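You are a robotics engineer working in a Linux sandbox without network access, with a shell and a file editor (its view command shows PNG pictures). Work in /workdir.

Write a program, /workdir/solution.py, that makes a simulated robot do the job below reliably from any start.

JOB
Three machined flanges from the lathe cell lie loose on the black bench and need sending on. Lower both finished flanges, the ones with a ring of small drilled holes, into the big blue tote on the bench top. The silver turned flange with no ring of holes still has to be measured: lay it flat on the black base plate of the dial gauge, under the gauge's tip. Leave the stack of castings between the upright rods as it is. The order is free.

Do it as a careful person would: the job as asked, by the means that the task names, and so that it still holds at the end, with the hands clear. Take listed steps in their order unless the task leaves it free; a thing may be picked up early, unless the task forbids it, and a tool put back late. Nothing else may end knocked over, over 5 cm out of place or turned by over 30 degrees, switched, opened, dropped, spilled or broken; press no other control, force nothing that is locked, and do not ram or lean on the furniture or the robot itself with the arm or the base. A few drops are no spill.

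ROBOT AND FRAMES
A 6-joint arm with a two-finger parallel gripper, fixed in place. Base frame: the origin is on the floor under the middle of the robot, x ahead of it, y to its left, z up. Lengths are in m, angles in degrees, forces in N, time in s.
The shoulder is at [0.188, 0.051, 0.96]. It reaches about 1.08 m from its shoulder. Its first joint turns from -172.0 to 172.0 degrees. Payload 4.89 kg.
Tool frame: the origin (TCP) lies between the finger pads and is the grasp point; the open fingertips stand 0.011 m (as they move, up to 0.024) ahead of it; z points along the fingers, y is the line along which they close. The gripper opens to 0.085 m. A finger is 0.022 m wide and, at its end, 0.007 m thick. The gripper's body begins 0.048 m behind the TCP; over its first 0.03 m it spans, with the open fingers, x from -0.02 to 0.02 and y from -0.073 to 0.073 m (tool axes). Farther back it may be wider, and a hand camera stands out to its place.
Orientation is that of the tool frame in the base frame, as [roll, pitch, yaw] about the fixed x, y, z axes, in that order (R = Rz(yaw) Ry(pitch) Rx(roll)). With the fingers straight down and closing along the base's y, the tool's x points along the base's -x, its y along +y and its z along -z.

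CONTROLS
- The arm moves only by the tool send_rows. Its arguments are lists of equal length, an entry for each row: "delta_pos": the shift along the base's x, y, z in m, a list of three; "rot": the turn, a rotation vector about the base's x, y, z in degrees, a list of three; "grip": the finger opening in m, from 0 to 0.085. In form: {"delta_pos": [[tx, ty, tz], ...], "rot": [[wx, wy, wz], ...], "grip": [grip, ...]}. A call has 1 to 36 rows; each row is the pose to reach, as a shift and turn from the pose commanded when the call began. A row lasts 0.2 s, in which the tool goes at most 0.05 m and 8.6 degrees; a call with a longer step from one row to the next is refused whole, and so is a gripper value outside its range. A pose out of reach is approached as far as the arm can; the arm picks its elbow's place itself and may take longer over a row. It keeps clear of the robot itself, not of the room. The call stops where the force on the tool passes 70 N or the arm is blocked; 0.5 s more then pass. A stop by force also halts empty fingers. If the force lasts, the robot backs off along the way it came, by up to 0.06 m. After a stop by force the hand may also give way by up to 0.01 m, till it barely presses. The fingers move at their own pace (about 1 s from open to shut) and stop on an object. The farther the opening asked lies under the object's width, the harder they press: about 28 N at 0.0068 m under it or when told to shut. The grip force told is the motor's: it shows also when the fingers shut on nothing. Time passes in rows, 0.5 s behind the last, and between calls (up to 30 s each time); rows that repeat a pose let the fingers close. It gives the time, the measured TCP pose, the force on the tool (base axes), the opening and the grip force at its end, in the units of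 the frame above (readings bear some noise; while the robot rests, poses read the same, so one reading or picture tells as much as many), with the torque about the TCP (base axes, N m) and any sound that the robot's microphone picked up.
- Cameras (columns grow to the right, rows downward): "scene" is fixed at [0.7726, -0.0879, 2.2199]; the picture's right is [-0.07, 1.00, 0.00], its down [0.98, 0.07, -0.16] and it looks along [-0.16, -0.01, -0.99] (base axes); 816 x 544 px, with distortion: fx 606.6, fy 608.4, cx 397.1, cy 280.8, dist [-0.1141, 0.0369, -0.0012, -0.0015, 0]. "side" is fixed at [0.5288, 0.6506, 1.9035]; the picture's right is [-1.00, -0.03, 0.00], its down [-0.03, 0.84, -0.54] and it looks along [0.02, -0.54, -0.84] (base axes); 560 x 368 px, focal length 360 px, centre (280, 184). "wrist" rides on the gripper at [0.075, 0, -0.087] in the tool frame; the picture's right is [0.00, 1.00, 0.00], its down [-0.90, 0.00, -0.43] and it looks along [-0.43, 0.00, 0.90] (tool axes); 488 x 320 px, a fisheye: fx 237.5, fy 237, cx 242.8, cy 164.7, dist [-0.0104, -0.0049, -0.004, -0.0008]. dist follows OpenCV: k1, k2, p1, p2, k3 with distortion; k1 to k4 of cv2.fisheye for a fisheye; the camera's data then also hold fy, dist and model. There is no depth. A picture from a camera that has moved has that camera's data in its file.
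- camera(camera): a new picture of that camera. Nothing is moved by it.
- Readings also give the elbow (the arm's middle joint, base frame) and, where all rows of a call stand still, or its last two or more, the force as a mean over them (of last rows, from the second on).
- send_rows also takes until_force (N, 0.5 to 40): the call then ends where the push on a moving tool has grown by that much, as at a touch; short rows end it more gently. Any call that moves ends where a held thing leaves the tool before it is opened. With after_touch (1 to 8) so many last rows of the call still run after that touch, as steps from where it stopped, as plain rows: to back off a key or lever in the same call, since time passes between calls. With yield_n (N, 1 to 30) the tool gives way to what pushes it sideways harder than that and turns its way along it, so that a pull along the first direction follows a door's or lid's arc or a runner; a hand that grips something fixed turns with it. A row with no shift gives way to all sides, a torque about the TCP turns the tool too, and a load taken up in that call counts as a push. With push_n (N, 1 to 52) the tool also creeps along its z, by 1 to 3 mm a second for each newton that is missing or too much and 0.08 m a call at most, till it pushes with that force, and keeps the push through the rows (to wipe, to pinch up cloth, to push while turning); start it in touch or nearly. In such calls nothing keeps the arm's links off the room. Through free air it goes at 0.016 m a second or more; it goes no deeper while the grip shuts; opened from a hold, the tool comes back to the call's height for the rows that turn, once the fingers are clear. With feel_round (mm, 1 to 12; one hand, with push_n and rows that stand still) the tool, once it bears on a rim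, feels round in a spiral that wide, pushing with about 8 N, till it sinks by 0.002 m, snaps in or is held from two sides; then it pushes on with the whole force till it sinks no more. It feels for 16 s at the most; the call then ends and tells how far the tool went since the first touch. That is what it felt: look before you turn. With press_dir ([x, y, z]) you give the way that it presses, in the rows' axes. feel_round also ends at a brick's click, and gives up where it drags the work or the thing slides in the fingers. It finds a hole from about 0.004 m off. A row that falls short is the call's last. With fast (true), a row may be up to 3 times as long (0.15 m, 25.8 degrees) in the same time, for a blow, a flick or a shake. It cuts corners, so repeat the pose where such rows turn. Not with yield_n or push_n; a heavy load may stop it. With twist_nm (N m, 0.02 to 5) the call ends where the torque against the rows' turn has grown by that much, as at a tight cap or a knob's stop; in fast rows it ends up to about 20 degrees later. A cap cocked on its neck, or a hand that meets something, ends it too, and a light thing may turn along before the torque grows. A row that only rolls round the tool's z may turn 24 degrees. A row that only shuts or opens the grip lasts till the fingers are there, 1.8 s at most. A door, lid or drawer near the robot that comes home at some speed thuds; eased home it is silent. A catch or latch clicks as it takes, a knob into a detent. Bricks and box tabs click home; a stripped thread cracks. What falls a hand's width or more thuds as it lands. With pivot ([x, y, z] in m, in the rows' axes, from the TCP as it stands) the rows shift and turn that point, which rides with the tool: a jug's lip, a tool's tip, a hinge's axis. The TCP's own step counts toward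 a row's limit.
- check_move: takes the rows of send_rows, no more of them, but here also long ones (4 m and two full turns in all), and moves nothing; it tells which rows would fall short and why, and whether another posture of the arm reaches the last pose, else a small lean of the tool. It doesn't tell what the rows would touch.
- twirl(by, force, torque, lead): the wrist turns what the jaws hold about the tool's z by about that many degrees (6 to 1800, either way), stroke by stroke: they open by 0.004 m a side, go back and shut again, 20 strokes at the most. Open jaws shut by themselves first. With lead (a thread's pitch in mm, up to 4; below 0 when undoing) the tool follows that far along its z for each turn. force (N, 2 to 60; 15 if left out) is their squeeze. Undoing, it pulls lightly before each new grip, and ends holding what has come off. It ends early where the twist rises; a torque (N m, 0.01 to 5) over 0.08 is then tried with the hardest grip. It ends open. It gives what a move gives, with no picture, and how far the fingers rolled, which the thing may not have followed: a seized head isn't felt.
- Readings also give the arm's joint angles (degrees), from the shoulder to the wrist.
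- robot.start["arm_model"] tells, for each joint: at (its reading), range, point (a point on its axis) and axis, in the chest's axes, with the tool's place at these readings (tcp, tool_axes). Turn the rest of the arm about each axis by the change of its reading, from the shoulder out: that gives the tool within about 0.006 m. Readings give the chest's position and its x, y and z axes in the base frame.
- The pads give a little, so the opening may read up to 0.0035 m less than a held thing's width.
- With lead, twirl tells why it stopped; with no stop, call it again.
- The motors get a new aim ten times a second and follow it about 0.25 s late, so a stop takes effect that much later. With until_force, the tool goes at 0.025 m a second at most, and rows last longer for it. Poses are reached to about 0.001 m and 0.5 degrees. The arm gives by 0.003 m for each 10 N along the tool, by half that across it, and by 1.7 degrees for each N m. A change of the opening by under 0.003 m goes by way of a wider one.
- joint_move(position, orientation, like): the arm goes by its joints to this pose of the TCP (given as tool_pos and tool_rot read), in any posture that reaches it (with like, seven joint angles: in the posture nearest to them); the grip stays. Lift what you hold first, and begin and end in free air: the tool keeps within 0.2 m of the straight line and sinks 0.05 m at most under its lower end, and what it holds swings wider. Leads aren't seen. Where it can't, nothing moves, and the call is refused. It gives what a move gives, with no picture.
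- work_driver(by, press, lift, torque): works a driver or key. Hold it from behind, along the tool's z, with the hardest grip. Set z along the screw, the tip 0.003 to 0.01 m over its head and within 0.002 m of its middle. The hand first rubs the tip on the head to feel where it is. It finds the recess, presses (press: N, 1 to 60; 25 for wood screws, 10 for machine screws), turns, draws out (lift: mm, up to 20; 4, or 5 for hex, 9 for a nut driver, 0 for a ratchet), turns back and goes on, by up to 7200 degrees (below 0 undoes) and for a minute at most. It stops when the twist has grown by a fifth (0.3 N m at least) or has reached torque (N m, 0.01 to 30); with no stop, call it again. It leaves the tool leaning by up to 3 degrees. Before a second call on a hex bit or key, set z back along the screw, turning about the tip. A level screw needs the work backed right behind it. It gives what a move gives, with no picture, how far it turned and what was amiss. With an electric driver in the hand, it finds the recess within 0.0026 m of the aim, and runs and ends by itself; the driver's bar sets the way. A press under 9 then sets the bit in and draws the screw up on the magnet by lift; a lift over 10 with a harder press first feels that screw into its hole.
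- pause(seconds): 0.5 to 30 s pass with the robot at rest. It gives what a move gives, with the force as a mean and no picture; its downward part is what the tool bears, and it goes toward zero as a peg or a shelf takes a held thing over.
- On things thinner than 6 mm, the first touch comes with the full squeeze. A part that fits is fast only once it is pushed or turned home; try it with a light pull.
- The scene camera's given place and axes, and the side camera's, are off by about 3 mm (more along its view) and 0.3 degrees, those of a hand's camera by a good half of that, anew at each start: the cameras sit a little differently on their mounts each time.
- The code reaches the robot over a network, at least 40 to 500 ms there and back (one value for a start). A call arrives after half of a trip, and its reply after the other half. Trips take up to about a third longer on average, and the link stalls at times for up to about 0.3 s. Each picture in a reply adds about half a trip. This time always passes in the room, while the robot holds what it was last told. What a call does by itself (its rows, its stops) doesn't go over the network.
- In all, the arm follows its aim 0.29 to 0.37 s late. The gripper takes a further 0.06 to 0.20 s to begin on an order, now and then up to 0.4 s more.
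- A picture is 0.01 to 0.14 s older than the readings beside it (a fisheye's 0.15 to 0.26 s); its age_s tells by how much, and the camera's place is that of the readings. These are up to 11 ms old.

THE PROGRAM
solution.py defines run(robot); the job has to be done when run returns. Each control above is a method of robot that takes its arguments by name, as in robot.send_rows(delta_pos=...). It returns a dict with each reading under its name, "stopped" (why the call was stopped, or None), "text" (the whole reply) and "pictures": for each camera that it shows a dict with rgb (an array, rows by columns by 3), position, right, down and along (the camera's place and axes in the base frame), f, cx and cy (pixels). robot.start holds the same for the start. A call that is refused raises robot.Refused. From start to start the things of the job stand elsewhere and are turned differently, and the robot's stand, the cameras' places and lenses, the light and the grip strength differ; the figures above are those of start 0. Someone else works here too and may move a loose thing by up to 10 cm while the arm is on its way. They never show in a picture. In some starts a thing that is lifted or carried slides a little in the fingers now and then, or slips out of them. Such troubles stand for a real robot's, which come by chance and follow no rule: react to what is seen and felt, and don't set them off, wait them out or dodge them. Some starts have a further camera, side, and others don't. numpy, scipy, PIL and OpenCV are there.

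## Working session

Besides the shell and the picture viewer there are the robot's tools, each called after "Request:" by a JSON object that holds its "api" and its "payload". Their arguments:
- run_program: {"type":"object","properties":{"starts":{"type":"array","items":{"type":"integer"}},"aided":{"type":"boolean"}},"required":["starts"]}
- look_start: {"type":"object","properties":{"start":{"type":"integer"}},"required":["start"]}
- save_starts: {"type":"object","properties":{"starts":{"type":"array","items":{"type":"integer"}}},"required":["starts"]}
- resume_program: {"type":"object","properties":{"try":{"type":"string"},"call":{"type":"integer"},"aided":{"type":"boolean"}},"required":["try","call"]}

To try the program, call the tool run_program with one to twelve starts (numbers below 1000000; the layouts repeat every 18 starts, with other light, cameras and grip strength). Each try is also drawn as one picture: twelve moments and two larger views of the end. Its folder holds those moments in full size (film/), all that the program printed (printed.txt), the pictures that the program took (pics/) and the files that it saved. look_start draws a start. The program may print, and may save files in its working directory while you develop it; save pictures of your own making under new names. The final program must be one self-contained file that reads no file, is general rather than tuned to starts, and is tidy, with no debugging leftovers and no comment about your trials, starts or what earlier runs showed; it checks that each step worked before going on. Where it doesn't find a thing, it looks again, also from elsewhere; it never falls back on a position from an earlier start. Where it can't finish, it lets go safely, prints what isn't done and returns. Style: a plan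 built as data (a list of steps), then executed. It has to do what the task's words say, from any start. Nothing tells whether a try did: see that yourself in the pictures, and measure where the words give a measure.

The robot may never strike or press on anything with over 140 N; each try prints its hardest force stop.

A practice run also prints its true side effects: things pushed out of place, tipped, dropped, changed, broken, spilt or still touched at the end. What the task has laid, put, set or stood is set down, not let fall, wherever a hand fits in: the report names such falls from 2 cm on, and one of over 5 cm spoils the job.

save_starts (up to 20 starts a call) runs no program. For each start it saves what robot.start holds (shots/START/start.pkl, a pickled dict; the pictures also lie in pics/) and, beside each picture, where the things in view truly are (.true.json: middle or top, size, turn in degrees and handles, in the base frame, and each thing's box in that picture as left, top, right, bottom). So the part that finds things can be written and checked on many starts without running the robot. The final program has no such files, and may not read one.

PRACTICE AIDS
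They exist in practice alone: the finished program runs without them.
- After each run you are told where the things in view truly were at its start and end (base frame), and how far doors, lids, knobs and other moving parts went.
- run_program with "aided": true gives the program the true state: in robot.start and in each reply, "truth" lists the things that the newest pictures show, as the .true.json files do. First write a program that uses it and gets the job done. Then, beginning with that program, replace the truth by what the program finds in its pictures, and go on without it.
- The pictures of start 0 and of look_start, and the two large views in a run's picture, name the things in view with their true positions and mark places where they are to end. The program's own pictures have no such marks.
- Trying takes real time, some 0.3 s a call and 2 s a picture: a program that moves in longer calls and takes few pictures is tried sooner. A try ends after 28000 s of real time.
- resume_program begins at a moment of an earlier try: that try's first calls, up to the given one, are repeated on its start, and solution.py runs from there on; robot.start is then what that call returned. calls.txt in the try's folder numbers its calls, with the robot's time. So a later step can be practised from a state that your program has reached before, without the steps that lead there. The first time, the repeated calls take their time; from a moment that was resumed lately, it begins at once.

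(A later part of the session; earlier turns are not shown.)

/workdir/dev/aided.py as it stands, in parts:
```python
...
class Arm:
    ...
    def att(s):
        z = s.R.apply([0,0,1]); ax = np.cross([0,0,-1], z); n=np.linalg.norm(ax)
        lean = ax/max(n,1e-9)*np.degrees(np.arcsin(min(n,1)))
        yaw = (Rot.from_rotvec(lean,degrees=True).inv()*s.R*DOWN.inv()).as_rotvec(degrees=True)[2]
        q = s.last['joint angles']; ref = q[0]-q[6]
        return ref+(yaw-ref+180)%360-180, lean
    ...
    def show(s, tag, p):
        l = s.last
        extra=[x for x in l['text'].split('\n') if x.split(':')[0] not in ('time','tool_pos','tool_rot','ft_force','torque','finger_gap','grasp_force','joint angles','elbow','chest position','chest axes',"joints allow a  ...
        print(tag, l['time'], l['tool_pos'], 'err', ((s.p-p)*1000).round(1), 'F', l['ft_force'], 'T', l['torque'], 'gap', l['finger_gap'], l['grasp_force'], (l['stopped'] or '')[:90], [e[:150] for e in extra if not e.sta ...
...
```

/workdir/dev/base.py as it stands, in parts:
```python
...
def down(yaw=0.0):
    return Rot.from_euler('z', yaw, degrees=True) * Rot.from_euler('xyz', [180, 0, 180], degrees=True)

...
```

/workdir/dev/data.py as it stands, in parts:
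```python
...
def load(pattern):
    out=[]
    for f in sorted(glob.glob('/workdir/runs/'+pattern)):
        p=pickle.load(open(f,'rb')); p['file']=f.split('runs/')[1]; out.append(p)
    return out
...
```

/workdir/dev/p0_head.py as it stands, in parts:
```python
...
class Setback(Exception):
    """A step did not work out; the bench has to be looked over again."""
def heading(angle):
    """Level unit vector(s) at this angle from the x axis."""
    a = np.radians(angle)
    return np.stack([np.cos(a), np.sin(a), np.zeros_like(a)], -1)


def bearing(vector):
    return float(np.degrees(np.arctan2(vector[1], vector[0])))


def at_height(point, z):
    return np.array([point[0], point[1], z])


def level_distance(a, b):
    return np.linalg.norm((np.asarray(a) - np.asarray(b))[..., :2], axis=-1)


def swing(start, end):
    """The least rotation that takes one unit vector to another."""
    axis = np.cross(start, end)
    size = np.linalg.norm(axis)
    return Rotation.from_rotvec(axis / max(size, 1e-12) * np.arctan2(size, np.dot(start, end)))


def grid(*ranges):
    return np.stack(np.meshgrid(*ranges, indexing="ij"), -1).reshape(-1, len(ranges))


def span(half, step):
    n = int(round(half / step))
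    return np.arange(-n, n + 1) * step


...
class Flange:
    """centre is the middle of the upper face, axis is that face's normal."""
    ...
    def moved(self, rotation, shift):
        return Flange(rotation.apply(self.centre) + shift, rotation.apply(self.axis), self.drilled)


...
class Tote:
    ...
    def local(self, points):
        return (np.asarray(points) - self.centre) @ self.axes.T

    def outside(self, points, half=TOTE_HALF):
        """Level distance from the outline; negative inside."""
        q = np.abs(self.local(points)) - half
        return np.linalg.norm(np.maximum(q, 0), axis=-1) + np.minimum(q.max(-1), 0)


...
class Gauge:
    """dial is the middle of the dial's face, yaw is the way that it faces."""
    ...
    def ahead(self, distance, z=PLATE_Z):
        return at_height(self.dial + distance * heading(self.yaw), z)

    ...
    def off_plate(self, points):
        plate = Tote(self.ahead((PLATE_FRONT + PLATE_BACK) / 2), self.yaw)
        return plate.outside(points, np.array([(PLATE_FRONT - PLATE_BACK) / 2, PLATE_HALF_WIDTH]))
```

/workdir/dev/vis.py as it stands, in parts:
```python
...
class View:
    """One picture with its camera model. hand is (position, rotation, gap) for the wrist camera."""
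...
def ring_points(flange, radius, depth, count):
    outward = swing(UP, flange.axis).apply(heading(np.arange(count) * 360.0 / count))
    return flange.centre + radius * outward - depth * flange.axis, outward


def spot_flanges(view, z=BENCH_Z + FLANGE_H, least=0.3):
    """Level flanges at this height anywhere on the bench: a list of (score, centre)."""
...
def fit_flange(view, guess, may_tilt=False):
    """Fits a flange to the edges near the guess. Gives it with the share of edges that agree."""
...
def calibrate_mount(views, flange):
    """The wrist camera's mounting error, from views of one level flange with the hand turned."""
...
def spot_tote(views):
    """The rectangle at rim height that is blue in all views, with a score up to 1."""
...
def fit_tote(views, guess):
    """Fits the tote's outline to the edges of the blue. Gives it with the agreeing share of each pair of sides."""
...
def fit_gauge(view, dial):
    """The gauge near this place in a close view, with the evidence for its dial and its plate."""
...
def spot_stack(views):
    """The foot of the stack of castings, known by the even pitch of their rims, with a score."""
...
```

```bash
cd /workdir; python3 - <<'EOF'
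import pickle,json,glob,numpy as np
for s in range(18):
    st=pickle.load(open(f'shots/{s}/start.pkl','rb'))
    T={}
    for f in glob.glob(f'shots/{s}/**/*.true.json',recursive=True):
        d=json.load(open(f)); d=d if isinstance(d,list) else d.get('things',d)
        for t in d:
            c=t.get('centre',t.get('top')); 
            if c is not None and t['name'][:3]!='cas': T[(t['name'][:3],round(c[0],2),round(c[1],2))]=t
    o=[]
    for k,t in sorted(T.items()):
        o.append(f"{k[0]}({k[1]},{k[2]} r{np.hypot(k[1]-0.06,k[2]):.2f}"+(f" {t['yaw']:.0f}" if k[0]=='fin' else '')+')')
    print(s,np.round(st['tool_pos'],2),st['tool_rot'][2],st['chest position'][2],len(st['pictures']),' '.join(o))
EOF
grep -n -i -B2 -A3 "lost" runs/005_start0/printed.txt | cut -c1-260 | head -40
```

```text
0 [ 0.36 -0.39  1.28] -180.0 0.9599 3 dri(0.58,-0.37 r0.64) dri(0.58,-0.18 r0.55) fin(0.58,0.26 r0.58 78) gau(0.88,-0.2 r0.84) tur(0.67,-0.64 r0.88)
1 [ 0.27 -0.28  1.33] -180.0 0.96 3 dri(0.58,-0.37 r0.64) dri(0.58,-0.18 r0.55) fin(0.69,0.17 r0.65 92) gau(0.88,-0.2 r0.84) tur(0.63,-0.61 r0.83)
2 [ 0.47 -0.04  1.27] 180.0 0.9599 3 dri(0.53,-0.05 r0.47) dri(0.58,-0.27 r0.59) fin(0.65,0.28 r0.65 82) gau(0.88,-0.1 r0.83) tur(0.55,-0.52 r0.71)
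3 [0.32 0.21 1.29] 180.0 0.9599 3 dri(0.63,-0.14 r0.59) dri(0.72,-0.36 r0.75) fin(0.7,0.3 r0.71 -139) gau(0.93,-0.15 r0.88) tur(0.59,-0.62 r0.82)
4 [ 0.34 -0.2   1.32] 180.0 0.96 3 dri(0.55,-0.14 r0.51) dri(0.58,-0.33 r0.62) fin(0.69,0.15 r0.65 175) gau(0.88,-0.15 r0.83) tur(0.66,-0.6 r0.85)
5 [ 0.39 -0.02  1.29] -180.0 0.9601 3 dri(0.53,-0.38 r0.60) dri(0.53,-0.18 r0.50) fin(0.56,0.28 r0.57 11) gau(0.82,-0.2 r0.79) tur(0.53,-0.66 r0.81)
6 [ 0.41 -0.18  1.27] 180.0 0.9601 3 dri(0.63,-0.18 r0.60) dri(0.65,-0.42 r0.72) fin(0.68,0.14 r0.64 16) gau(0.93,-0.2 r0.89) tur(0.68,-0.68 r0.92)
7 [0.32 0.22 1.32] -180.0 0.9598 3 dri(0.54,-0.37 r0.61) dri(0.58,-0.14 r0.54) fin(0.62,0.33 r0.65 70) gau(0.88,-0.15 r0.83) tur(0.56,-0.61 r0.79)
8 [ 0.37 -0.13  1.33] -180.0 0.9599 3 dri(0.58,-0.32 r0.61) dri(0.58,-0.14 r0.54) fin(0.62,0.28 r0.63 -167) gau(0.88,-0.15 r0.83) tur(0.52,-0.58 r0.74)
9 [ 0.37 -0.23  1.33] 180.0 0.96 3 dri(0.58,-0.27 r0.59) dri(0.58,-0.09 r0.53) fin(0.59,0.21 r0.57 -179) gau(0.88,-0.1 r0.83) tur(0.63,-0.5 r0.76)
10 [0.39 0.02 1.35] 180.0 0.96 3 dri(0.53,-0.32 r0.57) dri(0.53,-0.14 r0.49) fin(0.57,0.18 r0.54 -10) gau(0.82,-0.15 r0.77) tur(0.5,-0.54 r0.70)
11 [ 0.37 -0.1   1.31] 180.0 0.96 3 dri(0.58,-0.32 r0.61) dri(0.58,-0.14 r0.54) fin(0.7,0.23 r0.68 97) gau(0.88,-0.15 r0.83) tur(0.63,-0.63 r0.85)
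12 [ 0.44 -0.15  1.24] -180.0 0.9601 3 dri(0.5,-0.34 r0.56) dri(0.54,-0.11 r0.49) fin(0.55,0.28 r0.56 72) gau(0.82,-0.15 r0.77) tur(0.57,-0.62 r0.80)
13 [0.33 0.2  1.27] -180.0 0.96 3 dri(0.6,-0.3 r0.62) dri(0.61,-0.07 r0.55) fin(0.67,0.25 r0.66 -92) gau(0.88,-0.1 r0.83) tur(0.7,-0.55 r0.84)
14 [ 0.37 -0.23  1.31] -180.0 0.9601 3 dri(0.59,-0.35 r0.64) dri(0.63,-0.14 r0.59) fin(0.61,0.15 r0.57 -90) gau(0.93,-0.15 r0.88) tur(0.67,-0.58 r0.84)
15 [ 0.33 -0.21  1.34] -180.0 0.9599 3 dri(0.55,-0.38 r0.62) dri(0.61,-0.15 r0.57) fin(0.65,0.14 r0.61 3) gau(0.88,-0.2 r0.84) tur(0.69,-0.62 r0.88)
16 [0.33 0.2  1.3 ] 180.0 0.9598 3 dri(0.58,-0.32 r0.61) dri(0.58,-0.14 r0.54) fin(0.65,0.24 r0.64 130) gau(0.88,-0.15 r0.83) tur(0.54,-0.58 r0.75)
17 [ 0.38 -0.09  1.31] 180.0 0.9601 3 dri(0.58,-0.09 r0.53) dri(0.59,-0.29 r0.60) fin(0.56,0.2 r0.54 -90) gau(0.88,-0.1 r0.83) tur(0.64,-0.54 r0.79)
93-lift 163.0 [0.6656, -0.6781, 0.9028] err [-4.4 11.9 -9.2] F [2.3, 1.4, 5.9] T [0.05, -0.06, 0.01] gap 0.0001 18.6  ['out of reach, approached as far as the arm can: row 2 (row 2: joint 3 at its end (1 is at the shoulder); short by 0.006 m and 1.0 degrees)']
94-  pic 33 held [('dri', [0.64, 0.334, 0.87], 0), ('fin', [0.585, 0.256, 0.94], 0), ('dri', [0.541, 0.182, 0.87], 0), ('tur', [0.669, -0.622, 0.87], 7)]
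95:LOST
96:  pic 34 lost [('dri', [0.64, 0.334, 0.87], 0), ('fin', [0.585, 0.256, 0.94], 0), ('dri', [0.541, 0.182, 0.87], 0), ('tur', [0.669, -0.622, 0.87], 7)]
97-grip 166.0 [0.6661, -0.678, 0.9027] err [0. 0. 0.] F [-0.3, -1.0, -0.2] T [-0.04, 0.01, 0.01] gap 0.0849 0.0  ['mean force: [0.11, 0.69, 1.76]']
98- 167.1 [0.664, -0.6781, 0.9091] err [-2.100e+00 -1.000e-01 -1.909e+02] F [1.4, -0.6, 0.5] T [0.0, 0.02, 0.0] gap 0.0849 0.1  ['out of reach, approached as far as the arm can: row 2 (row 2: joint 3 at its end (1 is at the shoulder); short by 0.022 m and 0.0 
99:  pic 35 lost [('dri', [0.64, 0.334, 0.87], 0), ('fin', [0.585, 0.256, 0.94], 0), ('dri', [0.541, 0.182, 0.87], 0), ('tur', [0.669, -0.621, 0.866], 0)]
100:  pic 36 lost [('dri', [0.64, 0.334, 0.87], 0), ('fin', [0.585, 0.256, 0.94], 0), ('dri', [0.541, 0.182, 0.87], 0), ('tur', [0.669, -0.621, 0.866], 0)]
101- 169.1 [0.6528, -0.6392, 1.0214] err [  3.8 -18.2 -58.6] F [0.2, 0.7, 0.4] T [0.01, 0.0, -0.02] gap 0.0849 0.1  ['out of reach, approached as far as the arm can: row 6 (row 6: joint 3 at its end (1 is at the shoulder); short by 0.03 m and 0.0 degrees)']
102-  pic 37 high [('dri', [0.64, 0.334, 0.87], 0), ('fin', [0.585, 0.256, 0.94], 0), ('dri', [0.541, 0.182, 0.87], 0), ('tur', [0.669, -0.621, 0.866], 0)]
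103-grasp 0.04 0 1
--
113- 183.4 [0.6289, -0.6705, 0.9302] err [-0.1  0.5  0.2] F [0.3, 0.1, -7.0] T [-0.32, 0.01, -0.01] gap 0.0783 28.1  []
114- 185.7 [0.5953, -0.4968, 0.9311] err [  40.3 -196.8    1.1] F [-0.1, 0.5, 2.1] T [-0.07, 0.04, -0.02] gap 0.0003 7.2 stopped in row 9: the held thing left the tool; the commanded pose is now the measured one []
115:LOST
116:  pic 41 lost [('dri', [0.64, 0.334, 0.87], 0), ('fin', [0.585, 0.256, 0.94], 0), ('dri', [0.541, 0.182, 0.87], 0), ('tur', [0.628, -0.574, 0.866], 0)]
117-grip 188.9 [0.5945, -0.4999, 0.9297] err [0. 0. 0.] F [-0.6, 0.4, -0.1] T [0.01, 0.03, 0.02] gap 0.0851 0.0  ['mean force: [0.19, 0.1, 0.05]']
118- 191.6 [0.5954, -0.5001, 1.1005] err [ 0.9 -0.2  0.5] F [0.4, -0.1, -0.6] T [0.0, -0.01, 0.03] gap 0.0851 0.0  []
119:  pic 42 lost [('dri', [0.64, 0.334, 0.87], 0), ('fin', [0.585, 0.256, 0.94], 0), ('dri', [0.541, 0.182, 0.87], 0), ('tur', [0.628, -0.574, 0.866], 0)]
120:  pic 43 lost [('dri', [0.64, 0.334, 0.87], 0), ('fin', [0.585, 0.256, 0.94], 0), ('dri', [0.541, 0.182, 0.87], 0), ('tur', [0.628, -0.574, 0.866], 0)]
121- 194.7 [0.6086, -0.5744, 1.0802] err [ 0.6 -0.4  0.2] F [-0.2, -0.2, 0.1] T [0.03, 0.01, 0.0] gap 0.0851 0.0  []
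122-  pic 44 high [('dri', [0.64, 0.334, 0.87], 0), ('fin', [0.585, 0.256, 0.94], 0), ('dri', [0.541, 0.182, 0.87], 0), ('tur', [0.628, -0.574, 0.866], 0)]
123-grasp 0.04 0 1
```

```bash
cd /workdir/dev; cat > p3_arm.py <<'EOF'


# ------------------------------------------------------------------ the arm

SHOULDER = np.array([0.06, 0.0, 0.96])          # on the axis of the first joint
ARM_OFFSET, ARM_REACH, WRIST_LINK, HAND_LENGTH = 0.133, 0.810, 0.100, 0.242
WRIST_TURN = 160.0
OPEN, SHUT = 0.085, 0.0
CRUISE_Z = TOTE_RIM_Z + 0.06
MARGIN = 0.02

# Balls that enclose the fingers, the hand and its camera: x, y, z in the tool frame, and radius.
HAND_BALLS = np.array(
    [(0.0, s * y, z, r) for s in (-1, 1)
     for y, z, r in ((0.046, 0.0, 0.012), (0.052, -0.035, 0.022), (0.050, -0.065, 0.027))]
    + [(0.0, 0.0, -0.10, 0.05), (0.0, 0.0, -0.16, 0.05), (0.0, 0.0, -0.24, 0.07), (0.08, 0.0, -0.095, 0.035)])


@dataclass
class Pose:
    """The TCP, the hand's turn about the vertical, and the direction from the fingers to the wrist.

    At yaw 0 the fingers close along y and the camera is on the robot's side of the hand.
    """
    position: np.ndarray
    yaw: float
    up: np.ndarray = field(default_factory=UP.copy)

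    @cached_property
    def rotation(self):
        return swing(UP, self.up) * Rotation.from_euler("xyz", [180, 0, 180 + self.yaw], degrees=True)

    @property
    def first_joint(self):
        wrist = self.position + HAND_LENGTH * self.up - SHOULDER
        return bearing(wrist) - np.degrees(np.arcsin(min(1.0, ARM_OFFSET / np.hypot(*wrist[:2]))))

    @property
    def in_reach(self):
        sideways = heading(self.first_joint + 90.0)
        forwards = np.cross(sideways, self.up)
        forearm_end = (self.position + HAND_LENGTH * self.up - ARM_OFFSET * sideways
                       - WRIST_LINK * forwards / np.linalg.norm(forwards))
        return np.linalg.norm(forearm_end - SHOULDER) < ARM_REACH

    def shifted(self, shift):
        return Pose(self.position + shift, self.yaw, self.up)

    def backed(self, distance):
        return self.shifted(distance * self.up)

    def drawn_in(self, good=lambda pose: True):
        """The nearest pose towards the robot that is in reach and good."""
        inwards = heading(bearing(SHOULDER - self.position))
        options = (self.shifted(distance * inwards) for distance in np.arange(0.0, 0.35, 0.005))
        return next((pose for pose in options if pose.in_reach and good(pose)), self)

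    def blend(self, other, share):
        up = self.up + share * (other.up - self.up)
        return Pose(self.position + share * (other.position - self.position),
                    self.yaw + share * (other.yaw - self.yaw), up / np.linalg.norm(up))

    def steps_to(self, other, step, turn=8.0):
        angle = abs(other.yaw - self.yaw) + np.degrees(np.linalg.norm(other.up - self.up))
        return max(np.linalg.norm(other.position - self.position) / step, angle / turn, 1e-6)

    def line_to(self, other, step):
        count = int(np.ceil(self.steps_to(other, step)))
        return [self.blend(other, (k + 1) / count) for k in range(count)]


def pose_holding(hold, flange, yaw):
    """The pose in which a flange that sits in the tool frame as hold lies as flange."""
    up = swing(Pose(np.zeros(3), yaw).rotation.apply(hold.axis), flange.axis).apply(UP)
    return Pose(flange.centre - Pose(np.zeros(3), yaw, up).rotation.apply(hold.centre), yaw, up)


def yaws_at(point):
    """The hand's turns that the last joint allows about here."""
    return Pose(point, 0.0).first_joint + span(WRIST_TURN, 10.0)


class Arm:
    """The robot's controls in terms of absolute poses."""

    def __init__(self, robot):
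        self.robot = robot
        self.readings = dict(robot.start)
        self.fixed_cameras = [name for name in robot.start["pictures"] if name != "wrist"]
        self.grip = OPEN
        self.mount = None

    def _call(self, control, **arguments):
        try:
            reply = control(**arguments)
        except self.robot.Refused as refusal:
            raise Setback(f"a call was refused: {refusal}") from refusal
        self.readings.update(reply)
        return reply

    @property
    def pose(self):
        rotation = Rotation.from_euler("xyz", self.readings["tool_rot"], degrees=True)
        up = rotation.apply(-UP)
        yaw = bearing((swing(up, UP) * rotation).apply([-1.0, 0.0, 0.0]))
        wound = self.readings["joint angles"][0] - self.readings["joint angles"][-1]
        return Pose(np.array(self.readings["tool_pos"]), wound + (yaw - wound + 180) % 360 - 180, up)

    @property
    def gap(self):
        return self.readings["finger_gap"]

    @property
    def holding(self):
        return self.grip == SHUT and self.gap > 0.005

    def look(self, camera="wrist"):
        picture = self._call(self.robot.camera, camera=camera)["pictures"][camera]
        if camera != "wrist":
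            return View(picture)
        pose = self.pose
        return View(picture, (pose.position, pose.rotation, self.gap), self.mount)

    def set_fingers(self, grip):
        self.grip = grip
        still = [[0.0, 0.0, 0.0]] * 2
        self._call(self.robot.send_rows, delta_pos=still, rot=still, grip=[grip] * 2)

    def move(self, *path, step=0.04, **options):
        """Goes through the poses, starting and ending gently. Tells if it was stopped on the way."""
        path = [self.pose, *path]
        marks = np.cumsum([0.0] + [a.steps_to(b, step) for a, b in zip(path, path[1:])])
        calls = int(np.ceil(marks[-1] / 30))
        pace = np.r_[0.3, 0.65, np.ones(int(marks[-1] / calls)), 0.65, 0.3, 0.1, 0.0]
        for call in range(calls):
            places = np.interp((call + np.cumsum(pace) / pace.sum()) * marks[-1] / calls, marks, range(len(path)))
            legs = np.minimum(places.astype(int), len(path) - 2)
            rows = [path[leg].blend(path[leg + 1], place - leg) for leg, place in zip(legs, places)]
            start, held = self.pose, self.holding
            reply = self._call(
                self.robot.send_rows, grip=[self.grip] * len(rows),
                delta_pos=[(row.position - start.position).tolist() for row in rows],
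                rot=[(row.rotation * start.rotation.inv()).as_rotvec(degrees=True).tolist() for row in rows],
                **options)
            if held and not self.holding:
                raise Setback("the flange slipped out of the fingers")
            if reply["stopped"] and options:
                return True
            if reply["stopped"] or np.linalg.norm(self.pose.position - rows[-1].position) > 0.015:
                raise Setback(f"a move fell short: {reply['stopped'] or 'out of reach'}")
        return False

    def feel_towards(self, pose, step=0.005):
        """Moves slowly and stops at a light touch. Tells if there was one."""
        return self.move(pose, step=step, until_force=4.0)


# ------------------------------------------------------------------ keeping clear

@dataclass
class Bench:
    """What is known to stand on the bench."""
    tote: Tote = None
    gauge: Gauge = None
    stack: np.ndarray = None
    flanges: list = field(default_factory=list)

    def obstacles(self, points, tall_only, ignoring):
        """Each upright obstacle as the level distances of the points from it, and its height."""
        if self.stack is not None:
            yield level_distance(points, self.stack) - STACK_R, np.inf
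        if self.gauge:
            yield self.gauge.off_column(points), np.inf
        if tall_only:
            return
        if self.gauge:
            yield self.gauge.off_plate(points), PLATE_Z
        if self.tote:
            yield np.maximum(self.tote.outside(points), -self.tote.outside(points, TOTE_INNER_HALF)), TOTE_RIM_Z
        for flange in self.flanges:
            if flange is not ignoring:
                yield level_distance(points, flange.centre) - FLANGE_R, flange.top

    def clearance(self, pose, hold=None, tall_only=False, ignoring=None):
        """The least distance of the hand, and the flange that it holds, from the obstacles."""
        points, radii = HAND_BALLS[:, :3], HAND_BALLS[:, 3]
        if hold:
            outline = [ring_points(hold, FLANGE_R, DISC_H, 48)[0], ring_points(hold, HUB_R, FLANGE_H, 12)[0]]
            points = np.concatenate([points, *outline])
            radii = np.pad(radii, (0, len(points) - len(radii)))
        points = pose.rotation.apply(points) + pose.position
        least = np.inf
        for beside, top in self.obstacles(points, tall_only, ignoring):
            above = points[:, 2] - top
            apart = np.where((beside > 0) & (above > 0), np.hypot(beside, above), np.maximum(beside, above))
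            least = min(least, (apart - radii).min())
        return least

    def route(self, start, goal, hold=None):
        """The lowest clear way, as three legs: up, across (bowed away from tall things) and down."""
        ends = [(end.position, self.clearance(end, hold) - 0.004) for end in (start, goal)]

        def clear(pose):
            wanted = min(MARGIN, *(room + 0.1 * level_distance(pose.position, end) for end, room in ends))
            return self.clearance(pose, hold) >= wanted

        def roomy(pose):
            return self.clearance(pose, hold, tall_only=True) > 1.5 * MARGIN

        lowest = max(start.position[2], goal.position[2])
        for z in sorted({max(lowest, z) for z in (lowest, BENCH_Z + 0.13, CRUISE_Z, CRUISE_Z + 0.1)}):
            first, last = (end.shifted((z - end.position[2]) * UP).drawn_in() for end in (start, goal))
            across = [pose.drawn_in(roomy) for pose in [first] + first.line_to(last, 0.04)] + [last]
            corners = [start, first, *across, goal]
            if all(clear(pose) for a, b in zip(corners, corners[1:]) for pose in a.line_to(b, 0.015)):
                return [first], across, [goal]
        raise Setback("there is no clear way")
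EOF
cat > p4_job.py <<'EOF'


# ------------------------------------------------------------------ the job

GRIP_OFFSET, GRIP_DEPTH = 0.0497, 0.015     # of the TCP from the flange's middle, and under its face
HOVER = GRIP_DEPTH + 0.023                  # over the grip, with the fingertips above the flange
LIFT = FLANGE_H + 0.023                     # a flange so high passes over one that lies
WALL_GAP = 0.011
ENTRY_TILT = 9.0                            # lets a flange's far edge pass under the gauge's tip
ROUNDS = 12

# Where the wrist camera overlooks the bench; the second sweep is made if something is missing.
SWEEPS = ([Pose(np.array([0.50, y, 1.25]), 0.0, leaning(15, 180)) for y in (0.25, -0.10, -0.45)],
          [Pose(np.array([x, y, 1.20]), yaw, leaning(5, 180))
           for x, y, yaw in ((0.45, -0.60, -20), (0.55, -0.30, 0), (0.65, -0.05, 0), (0.55, 0.20, 0),
                             (0.45, 0.45, 20))])


class Job:
    """The steps of the job, with what they have to remember."""

    def __init__(self, robot):
        self.arm = Arm(robot)
        self.bench = Bench()
        self.gauge_measured = False
        self.hold = None            # the held flange, in the tool frame
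        self.source = None          # where the held flange can be put back, with the hand's yaw
        self.target = None          # where it is to lie, with the hand's yaw
        self.tries = []             # where flanges were gone for
        self.laid = []              # where flanges were set down

    def travel(self, goal):
        for leg in self.bench.route(self.arm.pose, goal, self.hold):
            if any(self.arm.pose.steps_to(pose, 0.003, 1.0) > 1 for pose in leg):
                self.arm.move(*leg)

    def look_from(self, pose):
        self.travel(pose.drawn_in(lambda near: self.bench.clearance(near) > 1.5 * MARGIN))
        return self.arm.look()

    def look_at(self, point, turn=0.0):
        yaw = bearing(point - SHOULDER) + turn
        return self.look_from(Pose(at_height(point - 0.03 * heading(yaw), CRUISE_Z), yaw))

    # ---- looking the bench over

    def survey(self):
        """Finds the tote, the gauge, the stack and the three flanges."""
        self.bench.flanges = []
        views = []
        for sweep in SWEEPS:
            views += [self.look_from(pose) for pose in sweep]
            overview = views + [self.arm.look(camera) for camera in self.arm.fixed_cameras]
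            if self.spot_fixtures(views, overview):
                self.calibrate(overview)
                close = [self.measure_tote(), self.measure_gauge()]
                self.find_flanges(overview + close, close[0])
                if len(self.bench.flanges) == 3:
                    return
        if not self.gauge_measured:
            raise Setback("the tote, the gauge or the stack is not to be seen")

    def spot_fixtures(self, wrist_views, views):
        bench = self.bench
        if bench.stack is None:
            score, stack = spot_stack(wrist_views)
            bench.stack = stack if score > 0.25 else None
        if not self.gauge_measured:
            score, dial = spot_dial(views)
            bench.gauge = Gauge(dial, 180.0) if score > 0.5 else None
        score, tote = spot_tote(views)
        if score > 0.55:
            bench.tote = tote
        return score > 0.55 and bench.gauge is not None and bench.stack is not None

    def calibrate(self, views):
        """Finds how the wrist camera sits on its mount, by looking at one flange from two sides."""
        if self.arm.mount is None:
            hits = sorted((hit for view in views for hit in spot_flanges(view, BENCH_Z + FLANGE_H)),
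                          key=lambda hit: -hit[0])
            places = [centre for score, centre in hits if score > 0.6 and self.bench.tote.outside(centre) > 0]
            if places:
                place = min(places, key=lambda centre: level_distance(centre, SHOULDER))
                sides = [self.look_at(place, turn) for turn in (-80.0, 80.0)]
                self.arm.mount = calibrate_mount(sides, place)

    def measure_tote(self):
        tote = self.bench.tote
        yaw = tote.yaw % 180 - 90
        view = self.look_from(Pose(at_height(tote.centre - 0.03 * heading(yaw), TOTE_RIM_Z + 0.22), yaw))
        tote, quality = fit_tote([view], tote)
        if quality < 0.25:
            raise Setback("the tote's rim is not where it seemed to be")
        self.bench.tote = tote
        return view

    def measure_gauge(self):
        gauge = self.bench.gauge
        view = self.look_from(Pose(gauge.ahead(0.19, DIAL_Z + 0.10), gauge.yaw - 180, leaning(12, gauge.yaw)))
        if not self.gauge_measured:
            gauge, quality = fit_gauge(view, gauge.dial)
            if quality < 0.5:
                raise Setback("the gauge is not where it seemed to be")
            self.bench.gauge, self.gauge_measured = gauge, True
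        return view

    def find_flanges(self, views, tote_view):
        """Takes a close look at each place where one of the views suggests a flange."""
        bench, looked = self.bench, []
        hits = [hit for view in views for z in (BENCH_Z, PLATE_Z) for hit in spot_flanges(view, z + FLANGE_H)]
        for _, centre in sorted(hits, key=lambda hit: -hit[0]):
            if len(bench.flanges) == 3 or len(looked) == 8:
                break
            known = looked + [flange.centre for flange in bench.flanges]
            if level_distance(centre, bench.stack) < STACK_R or any(level_distance(centre, c) < 0.05 for c in known):
                continue
            looked.append(centre)
            view = tote_view if bench.tote.outside(centre) < 0 else self.look_at(centre)
            flange = find_flange(view, Flange(centre), 0.04)
            if flange and all(np.linalg.norm(flange.centre - other.centre) > 0.02 for other in bench.flanges):
                bench.flanges.append(flange)

    # ---- what is done and what is not

    def in_place(self, flange):
        if flange.drilled:
            return self.bench.tote.outside(flange.centre) < 0 and flange.top < TOTE_RIM_Z
        return flange.tilt < 3 and np.linalg.norm(flange.foot - self.bench.gauge.seat) < 0.012

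    def tried(self, flange):
        return sum(level_distance(flange.centre, place) < 0.01 for place in self.tries)

    def waiting(self):
        """The flanges still to be moved. One that fell into the tote is to be laid properly."""
        def settled(flange):
            laid = any(np.linalg.norm(flange.centre - place) < 0.02 for place in self.laid)
            return self.in_place(flange) and (laid or self.tried(flange))

        def turn(flange):
            covered = any(level_distance(flange.centre, other.centre) < 1.9 * FLANGE_R and other.top > flange.top
                          for other in self.bench.flanges)
            return self.tried(flange), covered, not flange.drilled, self.bench.tote.outside(flange.centre)

        return sorted((f for f in self.bench.flanges if not settled(f) and self.tried(f) < 3), key=turn)

    def not_done(self):
        placed = [flange.drilled for flange in self.bench.flanges if self.in_place(flange)]
        missing = ["a drilled flange is not in the tote"] * (2 - placed.count(True))
        return missing + ["the plain flange is not under the gauge"] * (False not in placed)

    # ---- taking a flange

    def gauge_yaw(self, hold):
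        """The hand's yaw at which the held flange is ahead of it, towards the gauge."""
        return self.bench.gauge.yaw - 180 - 90 * np.sign(hold.centre[1])

    def choose_grasp(self, flange):
        """The hold and the yaw with the most room, at the flange and at where it goes."""
        options = []
        for side in (-1, 1):
            hold = Flange(np.array([0.0, side * GRIP_OFFSET, -GRIP_DEPTH]), -UP, flange.drilled)
            later, room_later = self.arm.pose.yaw, np.inf
            if not flange.drilled:
                later = self.gauge_yaw(hold)
                room_later = min(self.bench.clearance(pose_holding(hold, lying_on(self.bench.gauge.ahead(d)), later),
                                                      ignoring=flange) for d in (0.1, 0.15, 0.2)) + MARGIN
            for yaw in yaws_at(flange.centre):
                grasp = pose_holding(hold, flange, yaw)
                fingertips = grasp.rotation.apply(HAND_BALLS[:, :3])[:, 2].max() + grasp.position[2]
                if grasp.in_reach and grasp.backed(HOVER).in_reach and grasp.lowest > BENCH_Z + 0.002:
                    room = min(self.bench.clearance(grasp.backed(d).drawn_in(), ignoring=flange)
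                               for d in (0.0, 0.05, 0.11))
                    if room > 0.002:
                        options.append((min(room, room_later, 0.03) - 3e-5 * abs(yaw - later), hold, yaw))
        if not options:
            raise Setback("the flange cannot be gripped where it lies")
        return max(options, key=lambda option: option[0])[1:]

    def grip(self, flange):
        """Looks again on the way down, and shuts the fingers only round a flange that is still there."""
        self.tries.append(flange.centre)
        for _ in range(5):
            hold, yaw = self.choose_grasp(flange)
            self.travel(pose_holding(hold, flange, yaw).backed(0.11).drawn_in())
            seen = find_flange(self.arm.look(), flange, 0.12)
            if not seen or seen.drilled != flange.drilled:
                raise Setback("the flange is no longer where it lay")
            stayed = np.linalg.norm(seen.centre - flange.centre) < 0.008
            flange.centre, flange.axis = seen.centre, seen.axis
            if stayed and self.reach_into(flange, hold, yaw):
                break
        else:
            raise Setback("the fingers do not get into the flange")
        self.arm.set_fingers(SHUT)
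        if not 0.072 < self.arm.gap < 0.082:
            self.arm.set_fingers(OPEN)
            raise Setback("the fingers did not shut on the flange")
        self.bench.flanges = [other for other in self.bench.flanges if other is not flange]
        self.hold = hold

    def reach_into(self, flange, hold, yaw):
        """Puts one finger into the bore and the other beside the edge; backs out if that fails."""
        def still_there():
            seen, quality = fit_flange(self.arm.look(), flange)
            if quality < 0.45 or np.linalg.norm(seen.centre - flange.centre) > 0.006:
                return False
            flange.centre = seen.centre
            return True

        self.arm.move(pose_holding(hold, flange, yaw).backed(HOVER))
        if not still_there():
            return False
        grasp = pose_holding(hold, flange, yaw)
        self.arm.move(grasp.backed(HOVER - 0.004))
        if not self.arm.feel_towards(grasp) and still_there():
            return True
        self.arm.move(grasp.backed(HOVER), step=0.015)
        return False

    def lift(self):
        """Lifts the flange, clear of the gauge's tip and of the tote's lip."""
        arm, gauge, tote = self.arm, self.bench.gauge, self.bench.tote
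        if gauge.off_column(self.held.centre) < FLANGE_R + 0.01:
            arm.move(arm.pose.shifted(0.003 * UP))
            arm.feel_towards(arm.pose.shifted(0.05 * heading(gauge.yaw)))
        arm.move(arm.pose.shifted(LIFT * UP).drawn_in(), step=0.02)
        self.measure_hold()
        centre = self.held.centre
        lack = FLANGE_R + 1.5 * MARGIN - tote.outside(centre)
        if tote.outside(centre) > 0 and lack > 0:
            ways = heading(np.arange(0.0, 360.0, 15.0))
            arm.move(arm.pose.shifted(lack * ways[tote.outside(centre + 0.01 * ways).argmax()]).drawn_in())
        self.source = (lying_on(self.held.foot - LIFT * UP), arm.pose.yaw)

    # ---- carrying a flange

    @property
    def held(self):
        pose = self.arm.pose
        return self.hold.moved(pose.rotation, pose.position)

    def measure_hold(self):
        """Sees how the flange sits in the fingers, since it may slide there. Gives the view."""
        view, pose = self.arm.look(), self.arm.pose
        flange = find_held_flange(view, self.held)
        if not flange or not self.arm.holding:
            raise Setback("the flange is not properly in the fingers")
        self.hold = flange.moved(pose.rotation.inv(), -pose.rotation.inv().apply(pose.position))
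        return view

    def ease_to(self, flange, yaw, step=0.005, within=0.002):
        """Brings the held flange to this place slowly, making up for any slide on the way."""
        for _ in range(5):
            start = self.arm.pose
            touched = self.arm.feel_towards(pose_holding(self.hold, flange, yaw), step)
            if touched:
                self.arm.move(self.arm.pose.line_to(start, 0.005)[0])
            self.measure_hold()
            held = self.held
            if np.linalg.norm(held.centre - flange.centre) < within and angle_between(held.axis, flange.axis) < 1.5:
                return
        raise Setback("something is in the flange's way")

    def choose_tote_spot(self):
        """A free corner of the tote, else the top of the flange in it, and a yaw with room for the hand."""
        tote = self.bench.tote
        room = TOTE_INNER_HALF - FLANGE_R - WALL_GAP
        spots = [lying_on(at_height(tote.centre + (signs * room) @ tote.axes, TOTE_FLOOR_Z))
                 for signs in grid([-1, 1], [-1, 1])]
        other = next((flange for flange in self.bench.flanges if tote.outside(flange.centre) < 0), None)
        if other:
            spots = [spot for spot in spots if level_distance(spot.centre, other.centre) > 2 * FLANGE_R + 0.003]
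            middle = tote.centre + np.clip(tote.local(other.centre), -room, room) @ tote.axes
            spots = spots or [lying_on(at_height(middle, other.centre[2] - RECESS_DEPTH))]
        options = []
        for spot in spots:
            for yaw in yaws_at(spot.centre):
                poses = [pose_holding(self.hold, flange, yaw) for flange in (spot, *self.tote_approach(spot))]
                if all(pose.in_reach for pose in poses):
                    space = min(self.bench.clearance(pose.backed(0.02), ignoring=other) for pose in poses)
                    beside = self.bench.clearance(poses[0]) + MARGIN
                    options.append((min(space, beside, 0.03) - 3e-5 * abs(yaw - self.arm.pose.yaw), spot, yaw))
        score, spot, yaw = max(options, key=lambda option: option[0], default=(-1, None, None))
        if score < -0.005:
            raise Setback("there is no room for the hand in the tote")
        return spot, yaw

    def tote_approach(self, spot):
        """Where a flange passes on its way to the spot: over the rim and low, both well off the walls."""
        middle = (spot.centre + self.bench.tote.centre) / 2
        return Flange(at_height(middle, CRUISE_Z + GRIP_DEPTH)), Flange(at_height(middle, spot.centre[2] + LIFT))

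    def carry_to_tote(self):
        tote = self.bench.tote
        spot, yaw = self.target = self.choose_tote_spot()
        over, low = self.tote_approach(spot)
        if tote.outside(self.held.centre) < 0:
            self.travel(pose_holding(self.hold, low, yaw))
            self.measure_hold()
            return
        self.travel(pose_holding(self.hold, over, yaw))
        views = [self.measure_hold().without(self.held)] + [self.arm.look(name) for name in self.arm.fixed_cameras]
        seen, quality = fit_tote(views, tote)
        if quality < 0.2 or level_distance(seen.centre, tote.centre) > 0.015:
            raise Setback("the tote is no longer where it stood")
        self.ease_to(low, yaw, step=0.01, within=0.006)

    def bring_over_spot(self):
        spot, yaw = self.target
        self.ease_to(spot.raised(LIFT - 0.01), yaw)

    def carry_to_gauge(self):
        gauge = self.bench.gauge
        seat, yaw = self.target = lying_on(gauge.seat), self.gauge_yaw(self.hold)
        self.travel(pose_holding(self.hold, lying_on(gauge.seat + 0.13 * heading(gauge.yaw) + 0.025 * UP), yaw))
        self.measure_hold()

    def slide_under_tip(self):
        """The tip hangs lower than the flange is high, so the flange goes in nose down and is then levelled."""
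        seat, yaw = self.target
        facing = self.bench.gauge.yaw
        tilt = swing(UP, leaning(ENTRY_TILT, facing + 180))
        toe = seat.foot - HUB_R * heading(facing)
        nose_down = seat.moved(tilt, toe - tilt.apply(toe))
        waiting = nose_down.moved(Rotation.identity(), 0.04 * heading(facing))
        self.ease_to(waiting.raised(0.015), yaw, within=0.006)
        self.ease_to(waiting.raised(0.004), yaw, within=0.0015)
        self.ease_to(nose_down.raised(0.004), yaw)
        self.ease_to(seat.raised(0.004), yaw)

    # ---- putting a flange down

    def set_down(self):
        """Lowers the flange until it is felt and seen to stand."""
        spot, yaw = self.target
        for _ in range(4):
            touched = self.arm.feel_towards(pose_holding(self.hold, spot.raised(-0.006), yaw), step=0.002)
            self.measure_hold()
            if touched and self.held.tilt < 7 and abs(self.held.foot[2] - spot.foot[2]) < 0.005:
                return
            self.ease_to(self.held.levelled_over(spot, 0.004), yaw)
        raise Setback("the flange does not come to rest")

    def release(self):
        """Opens, draws the fingers out and sees that the flange has stayed."""
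        left = self.held
        self.withdraw()
        flange = find_flange(self.arm.look(), left, 0.02)
        if not flange or not self.in_place(flange):
            raise Setback("the flange did not stay where it was put")
        self.bench.flanges.append(flange)
        self.laid.append(flange.centre)

    def withdraw(self):
        self.hold = None
        if self.arm.holding:
            self.arm.set_fingers(OPEN)
        self.arm.move(self.arm.pose.backed(0.06).drawn_in(), step=0.015)
        if self.arm.grip != OPEN:
            self.arm.set_fingers(OPEN)

    def let_go_safely(self):
        """Puts a held flange back where it came from, or else down where it is, and frees the hand."""
        arm = self.arm
        if arm.holding and self.source:
            spot, yaw = self.source
            with suppress(Setback):
                self.travel(pose_holding(self.hold, spot.raised(LIFT), yaw))
        if arm.holding:
            with suppress(Setback):
                arm.feel_towards(arm.pose.shifted((BENCH_Z - arm.pose.position[2]) * UP))
        with suppress(Setback):
            self.withdraw()


# ------------------------------------------------------------------ the plan

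@dataclass
class Step:
    text: str
    action: Callable
    arguments: tuple = ()


def build_plan(job):
    plan = []
    for flange in job.waiting():
        kind = "a drilled flange" if flange.drilled else "the plain flange"
        plan += [Step(f"grip {kind}", job.grip, (flange,)),
                 Step(f"lift {kind}", job.lift)]
        if flange.drilled:
            plan += [Step(f"carry {kind} into the tote", job.carry_to_tote),
                     Step(f"bring {kind} over its spot", job.bring_over_spot)]
        else:
            plan += [Step(f"carry {kind} to the gauge", job.carry_to_gauge),
                     Step(f"slide {kind} under the tip", job.slide_under_tip)]
        plan += [Step(f"set {kind} down", job.set_down),
                 Step(f"let go of {kind}", job.release)]
    return plan


def run(robot):
    """Looks, plans and acts, until a look finds nothing more that can be done."""
    job = Job(robot)
    for _ in range(ROUNDS):
        step = Step("look the bench over", job.survey)
        try:
            step.action()
            plan = build_plan(job)
            if not plan:
                break
            for step in plan:
                step.action(*step.arguments)
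        except Setback as setback:
            print(f"Could not {step.text}: {setback}.")
            job.let_go_safely()
    missing = job.not_done()
    print(f"Not done: {'; '.join(missing)}." if missing else "Done.")
EOF
```

```text
(no output)
```

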